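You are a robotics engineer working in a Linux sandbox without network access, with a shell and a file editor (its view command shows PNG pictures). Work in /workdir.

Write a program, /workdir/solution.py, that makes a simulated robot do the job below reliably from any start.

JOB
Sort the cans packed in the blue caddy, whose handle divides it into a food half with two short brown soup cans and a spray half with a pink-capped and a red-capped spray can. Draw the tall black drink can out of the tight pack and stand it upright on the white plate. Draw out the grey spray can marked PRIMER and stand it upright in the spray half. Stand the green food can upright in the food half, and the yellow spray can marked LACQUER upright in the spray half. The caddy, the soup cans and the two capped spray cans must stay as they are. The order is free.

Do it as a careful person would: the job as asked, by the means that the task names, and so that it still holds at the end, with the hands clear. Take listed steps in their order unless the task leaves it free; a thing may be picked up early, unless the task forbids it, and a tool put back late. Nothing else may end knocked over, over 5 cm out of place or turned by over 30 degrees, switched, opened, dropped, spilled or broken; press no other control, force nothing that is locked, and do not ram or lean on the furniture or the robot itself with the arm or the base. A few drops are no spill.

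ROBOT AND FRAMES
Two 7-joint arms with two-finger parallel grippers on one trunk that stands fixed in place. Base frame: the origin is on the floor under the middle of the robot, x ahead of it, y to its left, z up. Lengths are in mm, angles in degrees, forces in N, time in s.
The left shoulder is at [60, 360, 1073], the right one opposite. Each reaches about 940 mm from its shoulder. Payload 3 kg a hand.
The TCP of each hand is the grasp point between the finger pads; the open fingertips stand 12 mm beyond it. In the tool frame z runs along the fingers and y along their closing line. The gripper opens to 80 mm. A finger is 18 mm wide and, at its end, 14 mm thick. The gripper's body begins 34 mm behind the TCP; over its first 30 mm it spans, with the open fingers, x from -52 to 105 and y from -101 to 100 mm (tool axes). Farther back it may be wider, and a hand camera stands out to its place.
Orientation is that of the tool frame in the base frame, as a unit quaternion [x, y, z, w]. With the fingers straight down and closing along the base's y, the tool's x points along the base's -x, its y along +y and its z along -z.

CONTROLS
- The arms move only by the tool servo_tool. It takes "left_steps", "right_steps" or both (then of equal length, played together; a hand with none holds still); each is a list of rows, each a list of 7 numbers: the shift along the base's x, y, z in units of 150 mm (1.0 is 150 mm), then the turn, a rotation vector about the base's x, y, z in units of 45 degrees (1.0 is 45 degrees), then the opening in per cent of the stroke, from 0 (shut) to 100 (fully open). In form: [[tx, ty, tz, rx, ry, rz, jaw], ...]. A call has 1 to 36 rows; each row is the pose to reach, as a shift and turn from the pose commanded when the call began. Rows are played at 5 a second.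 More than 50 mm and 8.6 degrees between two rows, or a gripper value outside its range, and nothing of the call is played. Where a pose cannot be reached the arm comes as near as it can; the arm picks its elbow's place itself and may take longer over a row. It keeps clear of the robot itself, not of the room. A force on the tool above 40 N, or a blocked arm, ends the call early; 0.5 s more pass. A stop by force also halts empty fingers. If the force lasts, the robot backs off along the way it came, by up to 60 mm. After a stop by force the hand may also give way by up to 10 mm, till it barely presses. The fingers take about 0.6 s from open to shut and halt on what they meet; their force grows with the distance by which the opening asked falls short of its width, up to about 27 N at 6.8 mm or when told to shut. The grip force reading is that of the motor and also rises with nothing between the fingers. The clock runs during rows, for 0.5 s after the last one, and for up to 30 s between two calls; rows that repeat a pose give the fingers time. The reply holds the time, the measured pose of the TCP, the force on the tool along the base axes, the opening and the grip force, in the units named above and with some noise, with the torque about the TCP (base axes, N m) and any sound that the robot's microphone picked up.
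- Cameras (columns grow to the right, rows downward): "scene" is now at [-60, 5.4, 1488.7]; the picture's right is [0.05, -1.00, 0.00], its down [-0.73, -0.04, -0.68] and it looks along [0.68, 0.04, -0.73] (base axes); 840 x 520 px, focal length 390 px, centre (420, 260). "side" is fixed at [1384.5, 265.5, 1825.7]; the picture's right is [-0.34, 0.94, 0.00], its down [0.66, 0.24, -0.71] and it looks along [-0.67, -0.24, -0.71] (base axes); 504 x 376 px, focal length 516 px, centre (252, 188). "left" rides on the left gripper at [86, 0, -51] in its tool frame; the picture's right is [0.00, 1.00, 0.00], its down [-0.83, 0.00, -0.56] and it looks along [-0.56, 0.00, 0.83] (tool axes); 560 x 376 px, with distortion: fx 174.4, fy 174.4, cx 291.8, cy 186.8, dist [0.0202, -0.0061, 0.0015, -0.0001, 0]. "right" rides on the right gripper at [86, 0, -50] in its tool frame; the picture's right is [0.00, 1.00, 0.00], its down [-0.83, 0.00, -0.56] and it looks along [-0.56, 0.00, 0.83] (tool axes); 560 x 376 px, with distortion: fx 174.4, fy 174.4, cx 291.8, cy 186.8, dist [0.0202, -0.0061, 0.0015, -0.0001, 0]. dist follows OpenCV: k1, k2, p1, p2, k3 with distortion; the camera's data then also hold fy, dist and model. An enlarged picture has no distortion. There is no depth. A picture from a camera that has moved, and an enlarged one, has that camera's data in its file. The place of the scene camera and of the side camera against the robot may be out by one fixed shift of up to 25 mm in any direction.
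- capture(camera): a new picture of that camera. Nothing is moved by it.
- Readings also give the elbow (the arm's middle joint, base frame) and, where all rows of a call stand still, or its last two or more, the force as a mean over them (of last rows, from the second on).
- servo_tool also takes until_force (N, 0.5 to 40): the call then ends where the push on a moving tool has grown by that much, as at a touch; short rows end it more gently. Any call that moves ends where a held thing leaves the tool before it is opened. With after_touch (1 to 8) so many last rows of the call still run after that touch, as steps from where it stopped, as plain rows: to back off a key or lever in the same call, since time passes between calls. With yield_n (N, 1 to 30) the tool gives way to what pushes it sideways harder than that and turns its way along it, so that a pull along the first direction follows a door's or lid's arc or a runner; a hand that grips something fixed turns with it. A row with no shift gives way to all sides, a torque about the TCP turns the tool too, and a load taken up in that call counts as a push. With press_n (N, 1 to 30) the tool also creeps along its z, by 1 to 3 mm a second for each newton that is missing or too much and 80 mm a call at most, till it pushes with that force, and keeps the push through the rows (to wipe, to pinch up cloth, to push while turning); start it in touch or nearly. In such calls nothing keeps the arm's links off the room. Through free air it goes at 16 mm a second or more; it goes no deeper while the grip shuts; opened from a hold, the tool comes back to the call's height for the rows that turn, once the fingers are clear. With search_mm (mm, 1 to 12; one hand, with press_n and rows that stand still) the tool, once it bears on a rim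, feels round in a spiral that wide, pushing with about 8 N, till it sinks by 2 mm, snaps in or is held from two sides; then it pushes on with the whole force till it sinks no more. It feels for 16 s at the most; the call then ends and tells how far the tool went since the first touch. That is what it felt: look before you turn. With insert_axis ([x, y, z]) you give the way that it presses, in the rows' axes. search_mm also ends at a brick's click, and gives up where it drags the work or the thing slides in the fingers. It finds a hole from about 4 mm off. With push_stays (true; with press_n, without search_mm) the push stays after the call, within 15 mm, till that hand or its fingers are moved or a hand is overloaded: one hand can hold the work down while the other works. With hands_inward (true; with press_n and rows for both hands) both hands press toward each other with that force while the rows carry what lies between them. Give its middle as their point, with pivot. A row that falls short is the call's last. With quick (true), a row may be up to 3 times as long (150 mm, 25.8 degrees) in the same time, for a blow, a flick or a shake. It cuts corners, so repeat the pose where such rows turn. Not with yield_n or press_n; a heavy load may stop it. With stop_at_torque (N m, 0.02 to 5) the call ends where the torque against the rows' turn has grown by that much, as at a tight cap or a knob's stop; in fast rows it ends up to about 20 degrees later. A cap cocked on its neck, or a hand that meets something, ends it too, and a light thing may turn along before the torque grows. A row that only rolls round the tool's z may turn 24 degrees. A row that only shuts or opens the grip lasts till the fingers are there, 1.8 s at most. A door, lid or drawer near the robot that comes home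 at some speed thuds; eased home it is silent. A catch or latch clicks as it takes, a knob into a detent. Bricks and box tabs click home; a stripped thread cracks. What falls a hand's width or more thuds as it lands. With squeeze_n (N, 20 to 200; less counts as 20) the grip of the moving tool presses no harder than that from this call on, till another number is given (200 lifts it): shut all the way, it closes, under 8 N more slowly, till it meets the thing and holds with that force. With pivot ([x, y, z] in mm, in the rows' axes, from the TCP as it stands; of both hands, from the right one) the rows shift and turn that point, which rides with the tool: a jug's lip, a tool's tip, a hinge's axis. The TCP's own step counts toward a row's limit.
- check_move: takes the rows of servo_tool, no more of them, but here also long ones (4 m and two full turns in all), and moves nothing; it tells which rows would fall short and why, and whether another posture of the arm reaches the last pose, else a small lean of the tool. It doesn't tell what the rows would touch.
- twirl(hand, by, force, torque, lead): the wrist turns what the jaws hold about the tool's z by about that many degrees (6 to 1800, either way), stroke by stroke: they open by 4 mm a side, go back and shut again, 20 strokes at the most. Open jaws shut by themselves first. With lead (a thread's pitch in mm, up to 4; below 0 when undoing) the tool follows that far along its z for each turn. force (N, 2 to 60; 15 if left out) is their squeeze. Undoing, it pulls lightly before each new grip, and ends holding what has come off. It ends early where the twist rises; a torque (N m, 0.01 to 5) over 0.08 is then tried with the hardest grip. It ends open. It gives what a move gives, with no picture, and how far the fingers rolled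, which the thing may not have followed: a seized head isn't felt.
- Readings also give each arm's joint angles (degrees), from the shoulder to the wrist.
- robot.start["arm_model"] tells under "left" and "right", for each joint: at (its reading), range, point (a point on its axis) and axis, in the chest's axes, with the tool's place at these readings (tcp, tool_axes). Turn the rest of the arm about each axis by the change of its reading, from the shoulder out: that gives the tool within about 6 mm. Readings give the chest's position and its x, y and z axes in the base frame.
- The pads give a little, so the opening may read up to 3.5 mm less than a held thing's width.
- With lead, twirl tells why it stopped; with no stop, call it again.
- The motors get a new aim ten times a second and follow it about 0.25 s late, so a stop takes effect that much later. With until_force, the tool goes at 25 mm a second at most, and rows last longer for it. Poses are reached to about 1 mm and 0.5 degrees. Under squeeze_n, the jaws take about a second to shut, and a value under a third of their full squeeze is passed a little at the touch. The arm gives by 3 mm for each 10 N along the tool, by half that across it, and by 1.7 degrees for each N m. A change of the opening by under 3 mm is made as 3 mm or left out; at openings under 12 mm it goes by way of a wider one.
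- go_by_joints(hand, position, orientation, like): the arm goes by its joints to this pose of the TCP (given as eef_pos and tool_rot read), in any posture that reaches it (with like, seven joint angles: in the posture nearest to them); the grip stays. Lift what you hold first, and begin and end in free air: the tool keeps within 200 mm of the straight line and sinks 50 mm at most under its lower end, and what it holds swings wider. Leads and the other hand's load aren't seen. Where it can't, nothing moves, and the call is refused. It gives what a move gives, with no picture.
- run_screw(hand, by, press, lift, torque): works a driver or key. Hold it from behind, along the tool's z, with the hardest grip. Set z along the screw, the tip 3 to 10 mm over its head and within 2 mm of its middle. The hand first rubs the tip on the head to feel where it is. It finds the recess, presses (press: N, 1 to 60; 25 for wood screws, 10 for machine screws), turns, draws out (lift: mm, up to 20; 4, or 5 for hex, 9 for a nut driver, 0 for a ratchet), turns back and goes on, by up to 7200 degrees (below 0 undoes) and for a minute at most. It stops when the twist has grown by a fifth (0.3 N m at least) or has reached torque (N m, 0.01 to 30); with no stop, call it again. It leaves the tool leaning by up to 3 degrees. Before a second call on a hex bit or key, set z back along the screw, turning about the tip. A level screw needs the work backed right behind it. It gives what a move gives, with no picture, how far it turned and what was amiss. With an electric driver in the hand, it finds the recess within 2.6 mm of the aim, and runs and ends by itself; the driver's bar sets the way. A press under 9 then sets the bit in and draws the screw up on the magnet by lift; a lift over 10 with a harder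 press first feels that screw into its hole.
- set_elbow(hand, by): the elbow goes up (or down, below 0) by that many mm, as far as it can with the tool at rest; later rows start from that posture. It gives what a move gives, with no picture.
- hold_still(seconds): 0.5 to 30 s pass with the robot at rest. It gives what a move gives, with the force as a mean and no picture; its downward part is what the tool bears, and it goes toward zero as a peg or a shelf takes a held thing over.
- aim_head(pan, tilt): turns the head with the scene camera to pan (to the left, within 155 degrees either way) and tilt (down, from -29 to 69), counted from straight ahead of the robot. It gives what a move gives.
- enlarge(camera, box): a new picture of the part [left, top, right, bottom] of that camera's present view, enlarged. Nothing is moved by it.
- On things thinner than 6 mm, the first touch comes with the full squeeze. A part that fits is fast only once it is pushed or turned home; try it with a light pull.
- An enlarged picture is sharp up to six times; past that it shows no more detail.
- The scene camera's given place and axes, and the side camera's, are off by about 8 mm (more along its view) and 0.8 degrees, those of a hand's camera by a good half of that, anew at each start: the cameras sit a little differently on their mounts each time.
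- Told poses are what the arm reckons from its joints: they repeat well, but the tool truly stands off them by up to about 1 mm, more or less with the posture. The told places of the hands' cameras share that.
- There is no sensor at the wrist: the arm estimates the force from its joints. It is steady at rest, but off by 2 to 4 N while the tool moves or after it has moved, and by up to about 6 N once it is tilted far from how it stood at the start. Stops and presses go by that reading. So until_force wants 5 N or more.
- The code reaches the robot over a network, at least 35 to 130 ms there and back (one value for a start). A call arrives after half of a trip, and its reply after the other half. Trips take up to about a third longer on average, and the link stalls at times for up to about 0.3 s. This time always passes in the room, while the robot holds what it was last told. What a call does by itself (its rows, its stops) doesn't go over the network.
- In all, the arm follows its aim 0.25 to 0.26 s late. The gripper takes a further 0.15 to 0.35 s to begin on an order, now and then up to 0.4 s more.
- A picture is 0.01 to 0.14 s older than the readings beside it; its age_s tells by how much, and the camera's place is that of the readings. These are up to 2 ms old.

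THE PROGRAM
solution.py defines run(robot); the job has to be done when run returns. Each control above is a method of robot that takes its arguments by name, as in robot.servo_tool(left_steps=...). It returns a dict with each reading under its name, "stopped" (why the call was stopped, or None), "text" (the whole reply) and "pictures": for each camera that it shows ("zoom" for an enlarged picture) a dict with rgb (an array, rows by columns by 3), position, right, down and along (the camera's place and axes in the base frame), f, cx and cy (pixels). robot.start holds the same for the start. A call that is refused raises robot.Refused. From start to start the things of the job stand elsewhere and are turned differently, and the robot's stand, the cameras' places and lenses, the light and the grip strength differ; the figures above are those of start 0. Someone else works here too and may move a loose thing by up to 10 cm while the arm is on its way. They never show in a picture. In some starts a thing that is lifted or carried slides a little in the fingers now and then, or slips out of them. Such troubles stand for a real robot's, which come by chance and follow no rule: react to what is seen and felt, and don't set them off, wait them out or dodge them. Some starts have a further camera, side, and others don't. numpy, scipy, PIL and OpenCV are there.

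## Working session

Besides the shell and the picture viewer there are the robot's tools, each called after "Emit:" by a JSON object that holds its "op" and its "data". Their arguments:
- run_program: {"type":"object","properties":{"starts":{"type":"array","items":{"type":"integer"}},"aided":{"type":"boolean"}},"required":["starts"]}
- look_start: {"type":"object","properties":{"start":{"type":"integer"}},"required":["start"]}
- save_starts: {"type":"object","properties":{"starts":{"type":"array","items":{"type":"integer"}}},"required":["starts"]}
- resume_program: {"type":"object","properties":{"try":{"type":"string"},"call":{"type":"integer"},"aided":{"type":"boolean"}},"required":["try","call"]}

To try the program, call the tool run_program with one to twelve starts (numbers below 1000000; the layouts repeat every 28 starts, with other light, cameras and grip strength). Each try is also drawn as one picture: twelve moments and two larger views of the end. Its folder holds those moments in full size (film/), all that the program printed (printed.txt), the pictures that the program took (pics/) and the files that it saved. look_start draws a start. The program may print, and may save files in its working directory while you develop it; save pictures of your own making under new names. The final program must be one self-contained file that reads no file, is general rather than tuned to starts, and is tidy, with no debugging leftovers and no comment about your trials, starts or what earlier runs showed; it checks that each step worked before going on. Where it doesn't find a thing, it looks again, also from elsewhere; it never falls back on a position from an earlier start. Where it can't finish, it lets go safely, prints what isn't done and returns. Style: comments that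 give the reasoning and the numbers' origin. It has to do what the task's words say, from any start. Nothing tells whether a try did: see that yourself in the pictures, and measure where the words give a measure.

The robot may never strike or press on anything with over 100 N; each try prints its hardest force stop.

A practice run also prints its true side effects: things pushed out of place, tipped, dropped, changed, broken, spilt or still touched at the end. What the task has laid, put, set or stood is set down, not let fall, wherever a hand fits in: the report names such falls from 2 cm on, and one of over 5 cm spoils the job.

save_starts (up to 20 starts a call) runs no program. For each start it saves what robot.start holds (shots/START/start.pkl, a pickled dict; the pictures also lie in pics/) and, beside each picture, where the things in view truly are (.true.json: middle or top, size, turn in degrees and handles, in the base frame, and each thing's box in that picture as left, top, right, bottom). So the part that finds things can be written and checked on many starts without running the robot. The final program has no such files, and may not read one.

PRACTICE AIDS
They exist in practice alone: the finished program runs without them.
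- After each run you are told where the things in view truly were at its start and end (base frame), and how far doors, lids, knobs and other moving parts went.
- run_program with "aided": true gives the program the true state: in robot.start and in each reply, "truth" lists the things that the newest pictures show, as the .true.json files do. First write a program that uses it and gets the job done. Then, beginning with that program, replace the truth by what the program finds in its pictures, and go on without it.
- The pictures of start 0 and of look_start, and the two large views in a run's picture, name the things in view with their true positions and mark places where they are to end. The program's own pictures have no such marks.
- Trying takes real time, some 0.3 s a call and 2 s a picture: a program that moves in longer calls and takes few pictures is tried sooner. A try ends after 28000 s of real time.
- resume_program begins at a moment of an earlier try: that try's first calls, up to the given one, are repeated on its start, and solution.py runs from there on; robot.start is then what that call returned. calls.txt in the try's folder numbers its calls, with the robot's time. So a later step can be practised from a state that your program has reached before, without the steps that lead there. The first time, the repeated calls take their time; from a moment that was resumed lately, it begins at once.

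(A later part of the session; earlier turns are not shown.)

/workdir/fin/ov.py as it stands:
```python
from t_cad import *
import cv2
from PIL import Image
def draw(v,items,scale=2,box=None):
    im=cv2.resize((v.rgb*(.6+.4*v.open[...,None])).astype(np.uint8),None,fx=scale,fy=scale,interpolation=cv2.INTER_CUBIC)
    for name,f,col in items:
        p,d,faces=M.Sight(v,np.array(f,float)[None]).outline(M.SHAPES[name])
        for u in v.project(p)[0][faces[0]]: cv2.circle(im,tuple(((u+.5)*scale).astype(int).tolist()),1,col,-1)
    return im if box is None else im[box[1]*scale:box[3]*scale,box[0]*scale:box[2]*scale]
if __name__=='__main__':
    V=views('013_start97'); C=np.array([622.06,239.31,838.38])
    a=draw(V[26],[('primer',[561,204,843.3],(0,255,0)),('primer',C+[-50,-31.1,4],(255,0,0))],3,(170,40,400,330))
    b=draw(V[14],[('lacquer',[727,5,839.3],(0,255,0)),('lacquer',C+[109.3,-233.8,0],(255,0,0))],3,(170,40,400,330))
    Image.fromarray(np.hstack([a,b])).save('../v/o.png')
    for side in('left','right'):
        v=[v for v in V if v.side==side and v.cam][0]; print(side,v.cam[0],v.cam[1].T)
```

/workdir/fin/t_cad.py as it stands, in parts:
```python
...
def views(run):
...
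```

View /workdir/v/o.png

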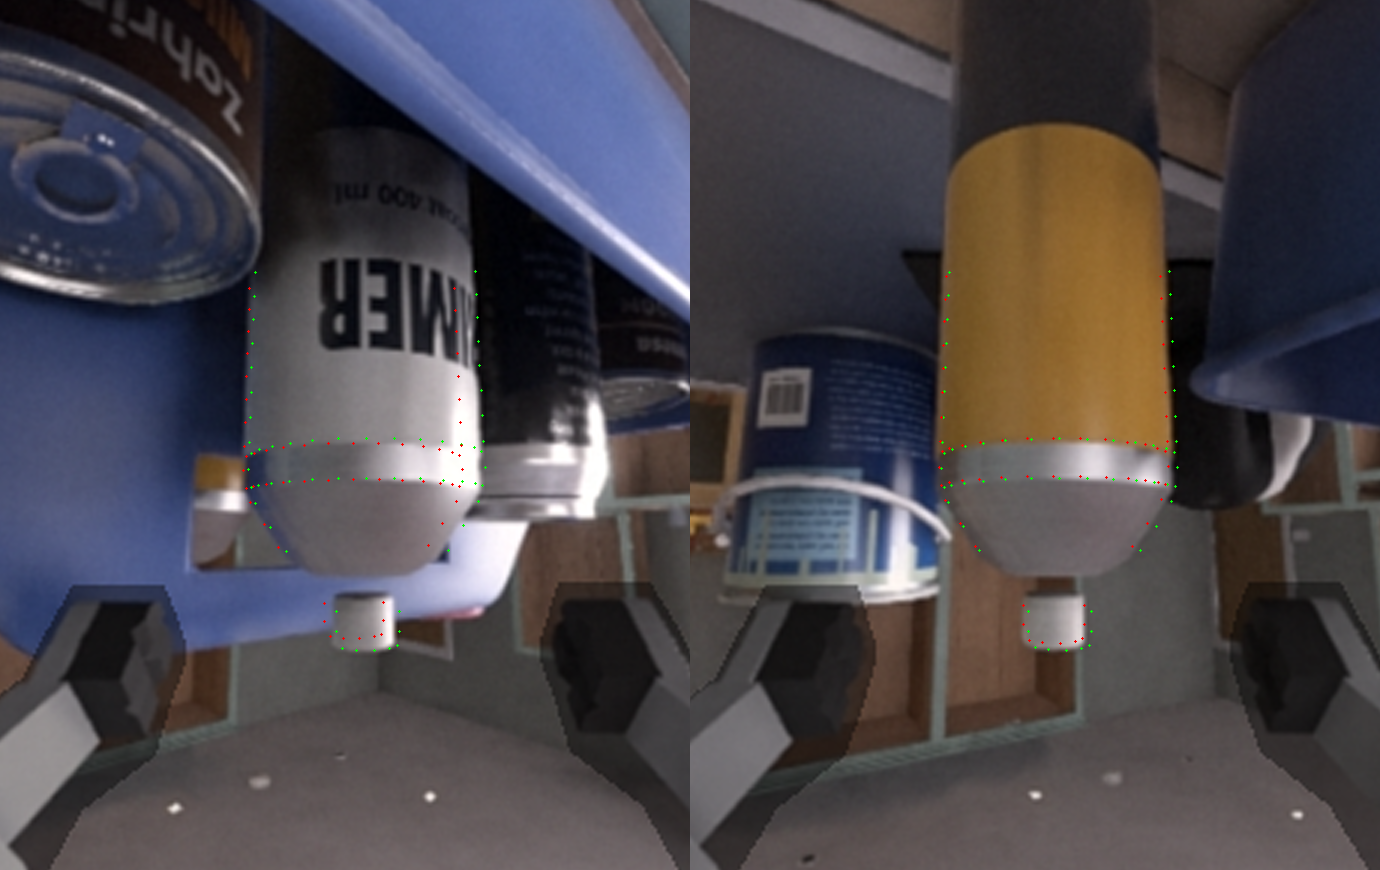

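```bash
cd /workdir/fin; python3 lg.py 013_start103 226 242 1 | cut -c1-190; python3 - <<'E'
from ov import *
V=views('013_start103'); C=np.array([671.12,140.19,838.94])
g=C+[-36,-235.6,0]
ims=[draw(V[41],[('green can',g,(255,0,0))],1),draw(V[42],[('green can',g,(255,0,0))],1),draw(V[43],[('green can',g+[0,0,20],(255,0,0))],1),draw(V[53],[],1),draw(V[54],[],1),draw(V[66],[],1)]
Image.fromarray(np.vstack([np.hstack(ims[:3]),np.hstack(ims[3:])])).save('../v/o.png')
E
```

```text
227 servo l [ -37 -230  155] y-76 p85 w80 q[ 26  35  15  81  -7  60 -35] el[ 273  233 1285] 
227 see green v41 [ -36.  -235.6] 0.66/0.45
228 servo l [ -37 -232  139] y-76 p85 w80 q[ 26  36  15  82  -7  59 -35] el[ 277  230 1280] 
231 servo l [ -36 -235   96] y-76 p85 w80 q[ 26  40  14  83  -8  55 -34] el[ 287  224 1265] 
232 servo l [ -36 -235   95] y-76 p85 w80 q[ 26  40  15  83  -8  55 -34] el[ 287  224 1264] 
234 servo l [ -36 -235   95] y-76 p85 w75 q[ 26  40  15  83  -8  55 -34] el[ 287  224 1264] 
234 take ('green can', 74.8, 30.8)
235 servo l [ -36 -235  115] y-76 p85 w75 q[ 26  39  15  82  -7  57 -35] el[ 284  226 1270] 
235 measure_slide ('green can', 28, 74.8)
236 servo l [ -36 -235  115] y-76 p85 w75 q[ 26  39  15  82  -7  57 -35] el[ 283  226 1270] 
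236 feel_down ('green can', -8.2)
238 servo l [ -36 -235  115] y-76 p85 w80 q[ 26  38  15  82  -7  56 -35] el[ 283  227 1271] 
240 servo l [ -37 -235  235] y-76 p85 w80 q[ 26  33  16  73  -6  70 -35] el[ 265  234 1294] 
241 servo l [ -35 -236  300] y-76 p70 w80 q[ 20  25  20  80   5  60 -41] el[ 243  264 1326] 
```

View /workdir/v/o.png

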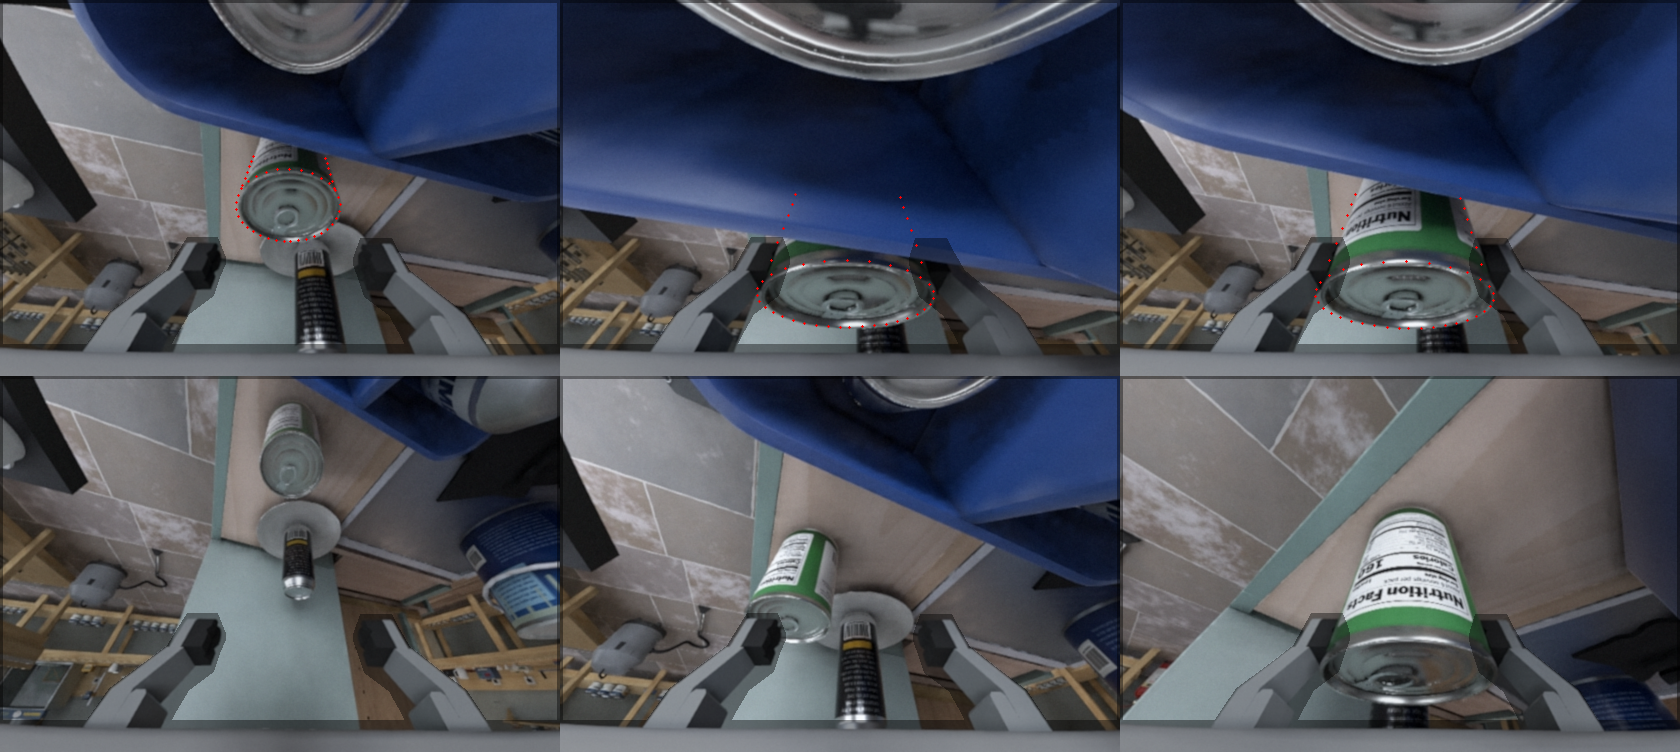

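```bash
cd /workdir/dev2; cat h15.py | head -50; grep -n "hold" ../runs/00[678]*/printed.txt | awk '{print $1,$3,$4,$6,$7,$8,$9,$10}' | grep -v "\-6[3-6]\.\|-39\.\|-4[01]\.\|-7[89]\." | head -40
```

```text
from h2 import *
H=dict(lacquer=(152,5),primer=(152,5),drink=(143,4),green=(92,3))
def face(view,shape,foot):
    top=shape.profile[1,1]
    table=grid([shape.radius],np.arange(top-100,top+1,1),[0],np.radians(span(36,4)))
    points=Pose(view,foot[None],UP).circles(table)[0].reshape(101,-1,3)
    strip=np.log(view.sample(view.rgb,view.project(points))+20)
    steps=np.diff(cv2.GaussianBlur(strip,(0,0),1),axis=0)
    return unit(np.tanh(steps*8).ravel())
for run in('006_start0','008_start5','008_start13'):
    L=load(run); c=cad(L)
    for l in L[12:]:
        n,k=l['tag'].split('_')[0],l['tag'].split('_')[-1]
        if k not in('at','held','over','low','way') or n not in H: continue
        h,a=H[n]; R=l['R']; f=l['p']+a*R[:,2]-h*UP
        if k=='at': ref=face(l['v'],SHAPES[n],f); ref2=face(l['v'],SHAPES[n],f+12*UP); continue
        G=np.arange(-20,26); o=''
        for r in(ref,ref2):
            s=np.array([face(l['v'],SHAPES[n],f-g*UP)@r for g in G]); b=G[s.argmax()]; m=abs(G-b)>4
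            o+=f'{b} {s.max():.2f}/{s[m].max():.2f} | '
        print(run[-3:],l['tag'],o)
../runs/006_start0/printed.txt:16: lacquer 92.8 [ 1. -24. -92.] tilt
../runs/006_start0/printed.txt:19: lacquer 94.3 [ 2. -20. -97.] tilt
../runs/006_start0/printed.txt:21: lacquer 97.5 [ 2. -37. -102.] tilt
../runs/006_start0/printed.txt:30: primer 126.6 [ 6. 7. -57.] tilt
../runs/006_start0/printed.txt:32: primer 128.3 [ 7. 12. -54.] tilt
../runs/006_start0/printed.txt:34: primer 129.5 [ 12. 25. -48.] tilt
../runs/006_start0/printed.txt:35: primer 137.4 [ 7. 25. -48.] tilt
../runs/006_start0/printed.txt:37: primer 144.9 [ 4. 26. -48.] tilt
../runs/006_start0/printed.txt:39: primer 146.8 [ -2. -8. -131.] tilt
../runs/006_start0/printed.txt:48: drink 176.8 [ 1. -1. -67.] tilt
../runs/007_start3/printed.txt:14: lacquer 25.7 [ 2. 1. -92.] tilt
../runs/007_start3/printed.txt:16: lacquer 27.2 [ 2. 1. -96.] tilt
../runs/007_start3/printed.txt:17: lacquer 29.0 [ 5. 16. -101.] tilt
../runs/007_start3/printed.txt:20: lacquer 30.7 [ 4. 1. -104.] tilt
../runs/007_start3/printed.txt:21: lacquer 33.2 [ 4. 1. -104.] tilt
../runs/007_start3/printed.txt:23: lacquer 34.6 [ 4. 1. -104.] tilt
../runs/007_start3/printed.txt:24: lacquer 36.7 [ 5. 1. -104.] tilt
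../runs/007_start3/printed.txt:27: lacquer 40.8 [ -0. -0. -92.] tilt
../runs/007_start3/printed.txt:30: lacquer 42.9 [ 0. 0. -104.] tilt
../runs/007_start3/printed.txt:31: lacquer 44.7 [ 2. 7. -103.] tilt
../runs/007_start3/printed.txt:34: lacquer 46.1 [ 1. -3. -104.] tilt
../runs/007_start3/printed.txt:35: lacquer 48.7 [ 1. -2. -104.] tilt
../runs/007_start3/printed.txt:37: lacquer 49.9 [ 1. -3. -104.] tilt
../runs/007_start3/printed.txt:38: lacquer 51.8 [ 2. -5. -104.] tilt
../runs/007_start3/printed.txt:41: lacquer 55.9 [ 1. 0. -104.] tilt
../runs/007_start3/printed.txt:43: lacquer 56.9 [ 1. 0. -104.] tilt
../runs/007_start3/printed.txt:45: lacquer 58.1 [ 2. 4. -104.] tilt
../runs/007_start3/printed.txt:46: lacquer 59.4 [ 2. -1. -104.] tilt
../runs/007_start3/printed.txt:47: lacquer 61.9 [ 2. -1. -104.] tilt
../runs/007_start3/printed.txt:49: lacquer 63.1 [ 2. -0. -104.] tilt
../runs/007_start3/printed.txt:50: lacquer 65.5 [ 2. -2. -104.] tilt
../runs/008_start13/printed.txt:18: lacquer 76.0 [ 1. 0. -80.] tilt
../runs/008_start13/printed.txt:31: primer 104.2 [ 0. 10. -153.] tilt
../runs/008_start19/printed.txt:3: lacquer 44.7 [ 2. 1. -85.] tilt
../runs/008_start19/printed.txt:5: lacquer 45.8 [ 3. -0. -127.] tilt
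../runs/008_start19/printed.txt:6: lacquer 49.7 [-174. -239. -202.] tilt 1
../runs/008_start19/printed.txt:7: lacquer 51.9 [-176. -239. -143.] tilt 1
../runs/008_start19/printed.txt:9: lacquer 53.0 [-175. -240. -130.] tilt 1
../runs/008_start19/printed.txt:11: lacquer 56.5 [-172. -244. -108.] tilt 1
../runs/008_start19/printed.txt:13: lacquer 58.5 [-171. -245. -108.] tilt 1
```

```bash
cd /workdir; wc -l fin/main.py; sed -n 1,420p fin/main.py
```

```text
1103 fin/main.py
"""Sort the cans of the blue caddy.

Lengths are in mm, angles in degrees. All measuring is done with the two hand
cameras: each is first aligned on its own fingers, then outline models of the
things are fitted to its pictures.

The order follows from the room there is. The spray half can be reached from the
side only at its free end, where the handle slopes down. So the lacquer goes in
there and is shifted along from above, and the primer follows it. With the primer
and the drink gone, the food half has room for the green can and the fingers.
"""
from contextlib import suppress
from itertools import product
from typing import NamedTuple

import cv2
import numpy as np
from scipy.spatial.transform import Rotation

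UP = np.array([0.0, 0.0, 1.0])


class Trouble(Exception):
    """A step did not go as planned; the caller lets go, looks again and starts it anew."""


class Impasse(Trouble):
    """The things, as they were seen, leave no way to do a step."""


def unit(v):
    return v / (np.linalg.norm(v, axis=-1, keepdims=True) + 1e-9)


def apart(a, b):
    """Distance in the level plane."""
    return np.linalg.norm((a - b)[..., :2], axis=-1)


def about_z(degrees):
    return Rotation.from_rotvec(np.multiply.outer(degrees, UP), degrees=True).as_matrix()


def grid(*ranges):
    return np.array(list(product(*ranges)), float)


def span(half, step):
    return np.arange(-half, half + step / 2, step)


def circle(radius, height, count=20):
    angles = np.linspace(0, 2 * np.pi, count, endpoint=False)
    return np.column_stack([radius * np.cos(angles), radius * np.sin(angles), np.full(count, height)])


def along_lines(lines, count):
    """Evenly spread points on straight lines, and the direction of the line at each."""
    lines = np.asarray(lines, float)
    run = lines[:, 1] - lines[:, 0]
    points = lines[:, :1] + ((np.arange(count) + 0.5) / count)[:, None] * run[:, None]
    return points.reshape(-1, 3), np.repeat(unit(run), count, axis=0)


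def climb(score, start, steps, rounds=4):
    """Pattern search: go to the best neighbour till none is better, then halve the steps."""
    best = np.array(start, float)
    moves = grid(*[(0, -s, s) if s else (0,) for s in steps])
    for _ in range(rounds):
        for _ in range(6):
            scores = score(best + moves)
            best = best + moves[scores.argmax()]
            if scores.argmax() == 0:
                break
        moves /= 2
    return best, scores.max()


def best_of(score, candidates, keep):
    """The candidates that score highest; taken in batches to bound the memory."""
    batches = np.array_split(candidates, len(candidates) // 2000 + 1)
    scores = np.concatenate([score(batch) for batch in batches])
    return candidates[np.argsort(-scores)[:keep]]


# ---------------------------------------------------------------- the things

class Shape:
    """A round thing, described by (radius, height) pairs from its foot up.

    profile: the solid, for clearances.
    limbs:   stretches of the profile whose outline shows, each with a number of samples.
    rings:   (radius, height, slope) of circular edges; slope is how fast the face
             above narrows: 0 for a printed edge, FLAT for a rim seen all round.
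    paints:  (radius, height, slope, colour) of bands that tell it from its like.
    """

    def __init__(self, profile, limbs, rings, paints):
        self.profile = np.array(profile, float)
        self.radius = self.profile[0, 0]
        self.limbs = np.array([(r0 + t * (r1 - r0), h0 + t * (h1 - h0), (r0 - r1) / (h1 - h0), side)
                               for (r0, h0), (r1, h1), count in limbs
                               for t in (np.arange(count) + 0.5) / count
                               for side in (-1, 1)]).reshape(-1, 4)
        self.rings = self._circles(rings, 11)
        self.paints = [(self._circles([band[:3]], 24), band[3]) for band in paints]

    @staticmethod
    def _circles(circles, step):
        return np.array([(r, h, slope, np.radians(angle)) for r, h, slope in circles
                         for angle in span(176 if slope else 66, step * (1 if r > 15 else 3))])

    def distance(self, points):
        """Distance of points, counted from the foot, to the solid; negative inside."""
        flat = np.stack([np.hypot(points[..., 0], points[..., 1]), points[..., 2]], -1)
        nearest = np.inf
        for a, b in zip(self.profile, self.profile[1:]):
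            along = np.clip((flat - a) @ (b - a) / ((b - a) @ (b - a)), 0, 1)
            nearest = np.minimum(nearest, np.linalg.norm(flat - a - along[..., None] * (b - a), axis=-1))
        inside = flat[..., 0] < np.interp(flat[..., 1], self.profile[:-1, 1], self.profile[:-1, 0], right=0)
        return np.where(inside, -nearest, nearest)


FLAT = 1e3
# Sizes and label heights, as measured on the things.
SPRAY_CAN = dict(profile=[(32, 0), (32, 160.2), (19.5, 179), (8.5, 184), (8.5, 200.5), (0, 200.5)],
                 limbs=[((32, 95), (32, 158), 9), ((32, 160.2), (19.5, 179), 3), ((8.3, 189), (8.3, 199), 2)],
                 rings=[(32, 151.3, 0), (31.8, 160, 0.665), (7.8, 199.8, FLAT)])
FOOD_CAN = dict(profile=[(37.5, 0), (37.5, 110), (0, 110)],
                limbs=[((36.8, 50), (36.8, 102), 6)], rings=[(37.7, 109.3, FLAT)])
SOUP = Shape(**FOOD_CAN, paints=[(20, 108, FLAT, 'pale')])
SHAPES = {
    'lacquer': Shape(**SPRAY_CAN, paints=[(32, 143, 0, 'yellow'), (32, 130, 0, 'yellow'), (24, 172, 0.665, 'pale')]),
    'primer': Shape(**SPRAY_CAN, paints=[(32, 143, 0, 'pale'), (32, 130, 0, 'pale'), (24, 172, 0.665, 'pale')]),
    'drink can': Shape([(33, 0), (33, 151), (28, 160), (28, 166), (0, 166)],
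                       [((33, 95), (33, 150), 7)], [(33, 143.3, 0), (27.2, 165.5, FLAT)],
                       [(33, 135, 0, 'dark'), (33, 120, 0, 'dark'), (15, 164, FLAT, 'pale')]),
    'green can': Shape(**FOOD_CAN, paints=[(37, 98, 0, 'green'), (37, 60, 0, 'green'), (20, 108, FLAT, 'pale')]),
    'soup can': SOUP,
    'other soup can': SOUP,
    'red cap': Shape([(33, 0), (33, 177), (0, 177)], [((33, 135), (33, 172), 4)], [(31, 174, FLAT)],
                     [(24, 177, FLAT, 'red')]),
    # The pink-capped can leans a little, so its solid is taken wider than its cap.
    'pink cap': Shape([(32, 0), (32, 221), (0, 221)], [((28.5, 175), (28.5, 212), 4)], [(26, 217, FLAT)],
                      [(20, 220, FLAT, 'pink')]),
    'plate': Shape([(100, 0), (100, 20), (0, 20)], [], [(100, 19.5, FLAT)],
                   [(85, 17, FLAT, 'pale'), (60, 8, FLAT, 'pale')]),
}
PACKED = ('red cap', 'pink cap', 'primer', 'drink can', 'soup can', 'other soup can')
LOOSE = ('lacquer', 'green can', 'plate')
PLATE_WELL = 6

# The caddy, as measured on it, in its own frame: the origin is on the worktop under
# its middle, x runs across the divider, away from the robot, and y along it.
RIM_X, RIM_Y, RIM_Z = 130, 180, 118.5
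FLOOR_X, FLOOR_Y, FLOOR_Z = 108.5, 158, 4


def rim_lines(outward, height):
    """The four straight stretches of the caddy's rim, so far out from its outer edge."""
    x, y = RIM_X + outward, RIM_Y + outward
    return ([[(s * x, 30 - y, height), (s * x, y - 30, height)] for s in (-1, 1)]
            + [[(30 - x, s * y, height), (x - 30, s * y, height)] for s in (-1, 1)])


# The rim and the handle's top and slopes are rounded: middle lines and radii of these bars.
HANDLE = [[(0, 0, 205), (0, s * 95, 205)] for s in (-1, 1)] + [[(0, s * 170, 114.5), (0, s * 115, 182)] for s in (-1, 1)]
BARS = along_lines(rim_lines(-3.5, 116) + HANDLE, 12)
BAR_RADII = np.repeat([3, 6], 48)[:, None]
ON_CADDY = along_lines(rim_lines(-12, 114) + HANDLE, 5)[0]
OFF_CADDY = along_lines(rim_lines(20, 116), 6)[0]


def caddy_distance(points):
    """Distance of points in the caddy's frame to its walls and its divider; negative inside."""
    x, y, z = abs(points[..., 0]), abs(points[..., 1]), points[..., 2]
    flare = np.clip((z - FLOOR_Z) / (RIM_Z - FLOOR_Z), 0, 1)

    def both(a, b):
        return np.where((a > 0) & (b > 0), np.hypot(a, b), np.maximum(a, b))

    def outside(half_x, half_y, corner=25):
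        return both(x - half_x + corner, y - half_y + corner) - corner

    # The walls lean out by 14 mm inside and, with the rim, by 16 mm outside.
    wall = np.maximum(-outside(FLOOR_X + 14 * flare, FLOOR_Y + 14 * flare),
                      outside(RIM_X - 16 * (1 - flare), RIM_Y - 16 * (1 - flare)))
    # The divider is 14 mm thick and 211 mm high, and falls to the rim at 51 degrees.
    edge = np.maximum.reduce([z - 211.5, 0.631 * (z - 211.5) + 0.776 * (y - 101.6), y - 177])
    return np.minimum(both(wall, z - RIM_Z), both(edge, x - 7))


# ---------------------------------------------------------------- the hand

def tool_axes(yaw, pitch):
    """Fingers that point along `yaw`, `pitch` below level, and close along a level line."""
    return Rotation.from_euler('yz', [90 + pitch, yaw], degrees=True).as_matrix()


def frame_points(x, y, z, step=10):
    """Points round the rectangle x[0]..x[1], y[0]..y[1] in the plane z."""
    xs, ys = (np.linspace(a, b, int(np.ceil((b - a) / step)) + 1) for a, b in (x, y))
    return np.vstack([grid(xs, y, [z]), grid(x, ys, [z])])


# Cuts through the gripper in tool axes, as measured on it. A finger: (z, inner and
# outer face counted from its pad, half width). The body: (z, half in x, half in y).
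FINGER_CUTS = [(11.7, 0, 13.3, 9), (3, 0, 13.3, 9), (-6, 0, 13.3, 9),
               (-14, 9, 18, 10), (-23, 11, 24, 10.5), (-34, 11, 24, 10.5)]
BODY_CUTS = [(-34, 4, 94), (-34, 15, 94), (-38, 17, 98), (-48, 19, 101), (-60, 21, 101),
             (-75, 22, 101), (-90, 24, 101), (-105, 27, 101), (-125, 30, 92)]
CAMERA_BOX = grid(*[span(12, 8)] * 3) @ Rotation.from_euler('y', 34, degrees=True).as_matrix() + [91, 0, -65]
BODY = np.vstack([frame_points((-x, x), (-y, y), z) for z, x, y in BODY_CUTS]
                 + [circle(r, z) for r, z in ((44, -110), (46, -135), (48, -160), (52, -185), (55, -210))]
                 + [frame_points((-52, -31), (-15, 15), z) for z in (-45, -65, -85)]
                 + [CAMERA_BOX, np.linspace([22, 0, -95], [80, 0, -67], 8)])
WRIST, WRIST_RADIUS = 210, 130      # behind the TCP; the last link swings 88 mm wide round it

# Edges of an open finger that face the hand's camera. Each is ordered so that the
# white plastic lies on the same side.
FINGER_EDGES = np.array([
    [(8.75, 49.4, 10.6), (8.75, 54.5, 10.6)], [(8.75, 54.5, 10.3), (8.75, 54.6, -5.2)],
    [(8.75, 56.2, -5.4), (10.5, 65.7, -22.45)], [(-10, 56.8, -21), (-8.75, 47.9, -5.4)],
    [(-8.75, 47.9, -5.4), (8.75, 48.3, -5.1)], [(8.75, 49.6, -5.1), (8.75, 49.4, 10.6)]])


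def finger_cuts(width):
    """For each of the two fingers, the points of its cuts at this opening."""
    return [[frame_points((-half, half), (width / 2 + inner, width / 2 + outer), z) * [1, side, 1]
             for z, inner, outer, half in FINGER_CUTS] for side in (-1, 1)]


class Grip(NamedTuple):
    """A way to hold a can: the fingers aim at its axis at `height`, `beyond` the TCP."""
    height: float
    beyond: float
    pitch: float
    opening: float      # on the way in
    release: float      # on the way out
    behind: float       # how far short of the can the hand stands to look at it

    def pose(self, foot, yaw, back=0):
        axes = tool_axes(yaw, self.pitch)
        return foot + self.height * UP - (self.beyond + back) * axes[:, 2], axes


# A spray can's shoulder lies 40 mm under its button, and the palm 46 mm behind the
# fingertips. From above, the fingers thus get only 4 mm of the can's side (PINCH); at 45
# degrees they get 17 mm while the palm clears the button and the camera clears the rim.
# The narrow openings are for the pack and for the gap between the handle and the rim.
SPRAY_GRIP = Grip(152, 5, 45, 76.5, 72, 70)
PINCH = Grip(156.5, 12, 85, 80, 72, 0)
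DRINK_GRIP = Grip(143, 4, 60, 80, 80, 70)
FOOD_GRIP = Grip(92, 3, 85, 80, 80, 70)


# ---------------------------------------------------------------- pictures

# Hue (degrees), saturation and value ranges, wide enough for a colour cast and for shade.
COLOURS = {'blue': ((200, 245), (0.4, 1), (0.08, 1)), 'yellow': ((25, 60), (0.55, 1), (0.15, 1)),
           'green': ((75, 155), (0.3, 1), (0.12, 1)), 'red': ((340, 375), (0.6, 1), (0.15, 1)),
           'pink': ((305, 360), (0.2, 0.62), (0.25, 1)), 'pale': ((0, 360), (0, 0.28), (0.25, 1)),
           'dark': ((0, 360), (0, 1), (0, 0.27))}


class View:
    """A picture, where its camera stood, and what can be read off at any point in space."""

    def __init__(self, picture, tool=None):
        self.rgb = picture['rgb'].astype(np.float32)
        self.tool = tool
        self.eye = np.array(picture['position'], float)
        self.axes = np.column_stack([picture['right'], picture['down'], picture['along']])
        self.focal = np.array([picture['f'], picture.get('fy', picture['f'])])
        self.centre = np.array([picture['cx'], picture['cy']]) - 0.5
        self.dist = picture.get('dist', np.zeros(5))
        self.open = np.ones(self.rgb.shape[:2], np.float32)     # 0 where the hand hides the room
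        self.maps = {}

    def mount(self, eye, axes, width):
        """Place a hand's camera by its pose in tool axes, and blank out the fingers and the palm."""
        tcp, tool = self.tool
        self.eye, self.axes = tcp + tool @ eye, tool @ axes
        for cuts in finger_cuts(width):
            for pair in zip(cuts, cuts[1:]):
                pixels = self.project(np.vstack(pair) @ tool.T + tcp).round().astype(np.int32)
                cv2.fillConvexPoly(self.open, cv2.convexHull(pixels), 0)
        self.open[int(self.project(tcp + tool @ [15, 0, -33])[1]):] = 0
        self.open = cv2.erode(self.open, np.ones((7, 7)), borderValue=0)

    def pixels(self, local):
        """Pixels of points in the camera's axes; those behind it or far aside land outside."""
        depth = np.maximum(local[..., 2], 1e-3)
        x, y = np.clip(local[..., 0] / depth, -2, 2), np.clip(local[..., 1] / depth, -2, 2)
        k1, k2, p1, p2, k3 = self.dist
        rr = x * x + y * y
        radial = 1 + rr * (k1 + rr * (k2 + rr * k3))
        lens = np.stack([x * radial + 2 * p1 * x * y + p2 * (rr + 2 * x * x),
                         y * radial + 2 * p2 * x * y + p1 * (rr + 2 * y * y)], -1)
        return lens * self.focal + self.centre

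    def project(self, points):
        return self.pixels((points - self.eye) @ self.axes)

    @staticmethod
    def sample(image, pixels):
        return cv2.remap(image, pixels.astype(np.float32), None, cv2.INTER_LINEAR)

    def slopes(self):
        smooth = cv2.GaussianBlur(self.rgb, (0, 0), 0.7)
        return cv2.Sobel(smooth, -1, 1, 0) / 8, cv2.Sobel(smooth, -1, 0, 1) / 8

    def edge_map(self, blur):
        """Edges as vectors at twice their angle: so light-to-dark and dark-to-light agree,
        and texture without a direction sums to nothing. Strong edges level off at 1."""
        if blur not in self.maps:
            gx, gy = self.slopes()
            field = np.dstack([(gx * gx - gy * gy).mean(-1), (2 * gx * gy).mean(-1)])
            strength = np.sqrt(np.linalg.norm(field, axis=-1, keepdims=True))
            field /= (strength + 1e-3) * (strength + 6)
            self.maps[blur] = cv2.GaussianBlur(field, (0, 0), blur) if blur else field
        return self.maps[blur]

    def colour_map(self, colour):
        if colour not in self.maps:
            hsv = cv2.cvtColor(cv2.GaussianBlur(self.rgb / 255, (0, 0), 0.8), cv2.COLOR_RGB2HSV)
            (h0, h1), (s0, s1), (v0, v1) = COLOURS[colour]
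            hue, sat, val = cv2.split(hsv)
            inside = ((hue - h0) % 360 <= h1 - h0) & (sat >= s0) & (sat <= s1) & (val >= v0) & (val <= v1 + 1e-3)
            self.maps[colour] = cv2.GaussianBlur(inside.astype(np.float32), (0, 0), 1.5)
        return self.maps[colour]

    def edges_at(self, points, directions, blur):
        """How well an edge runs through each point in its direction, and whether it is in view."""
        pixels = self.project(points)
        dx, dy = np.moveaxis(unit(self.project(points + directions) - pixels), -1, 0)
        field = self.sample(self.edge_map(blur), pixels)
        return field[..., 0] * (dy * dy - dx * dx) - field[..., 1] * 2 * dx * dy, self.sample(self.open, pixels)

    def colour_at(self, points, colour):
        pixels = self.project(points)
        return self.sample(self.colour_map(colour), pixels), self.sample(self.open, pixels)


def share(readings, least):
    """Mean of (value, weight) readings for each candidate. Fewer than `least` points
    count as that many, so that a thing that is hardly in view cannot score."""
    total = sum((value * weight).sum(-1) for value, weight in readings)
    return total / np.maximum(sum(weight.sum(-1) for _, weight in readings), least)


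class Sight:
    """Candidate places of an upright round thing, as one camera sees them."""

    def __init__(self, view, feet):
        self.feet = feet[:, None]
        self.eye_height = view.eye[2] - self.feet[..., 2]
        self.eye_range = apart(view.eye, self.feet) + 1e-6
        self.near = unit((view.eye - self.feet) * [1, 1, 0])

    def _horizon(self, radius, height, slope):
        """Cosine of the angle round the axis up to which a face is turned to the camera."""
        return (radius - slope * (self.eye_height - height)) / self.eye_range

    def _at(self, radius, height, angle):
        out = np.cos(angle)[..., None] * self.near + np.sin(angle)[..., None] * np.cross(UP, self.near)
        return self.feet + radius[:, None] * out + height[:, None] * UP, out

    def circles(self, table):
        """Points, their directions, and whether they face the camera."""
        radius, height, slope, angle = table.T
        points, out = self._at(radius, height, angle)
        faces = np.cos(angle) > np.minimum(self._horizon(radius, height, slope), radius / self.eye_range) + 0.1
        return points, np.cross(UP, out), faces

    def outline(self, shape):
        radius, height, slope, side = shape.limbs.T
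        horizon = self._horizon(radius, height, slope)
        points, out = self._at(radius, height, side * np.arccos(np.clip(horizon, -1, 1)))
        limbs = points, UP - slope[:, None] * out, abs(horizon) < 0.8
        return [np.concatenate(pair, axis=1) for pair in zip(limbs, self.circles(shape.rings))]


def edge_score(shape, views, feet, blur=0):
    readings = []
    for view in views:
        points, directions, faces = Sight(view, feet).outline(shape)
        value, weight = view.edges_at(points, directions, blur)
        readings.append((value, weight * faces))
    return share(readings, 20 * len(views))


def paint_score(shape, views, feet):
    scores = []
    for table, colour in shape.paints:
        readings = []
        for view in views:
            points, _, faces = Sight(view, feet).circles(table)
            value, weight = view.colour_at(points, colour)
            readings.append((value, weight * faces))
        scores.append(share(readings, 2 * len(views)))
    return np.mean(scores, axis=0)


def likeness(shape, views, feet, blur=0):
    """Outline and colour together; the outline weighs more, as colours have lookalikes."""
    return edge_score(shape, views, feet, blur) + 0.4 * paint_score(shape, views, feet)


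def search(shape, views, feet):
    """The best of the given places of the foot, refined, and its likeness."""
    starts = best_of(lambda f: likeness(shape, views, f, blur=1.5), feet, 8)
    fits = np.array([climb(lambda f: edge_score(shape, views, f), start, (1.5, 1.5, 0), 3)[0] for start in starts])
    scores = likeness(shape, views, fits)
    return fits[scores.argmax()], scores.max()


def label_print(shape, view, foot):
    """The top 100 mm of a can's near side, unrolled, as a unit vector of its steps in
    brightness. Steps of the logarithm hardly change with the light."""
```

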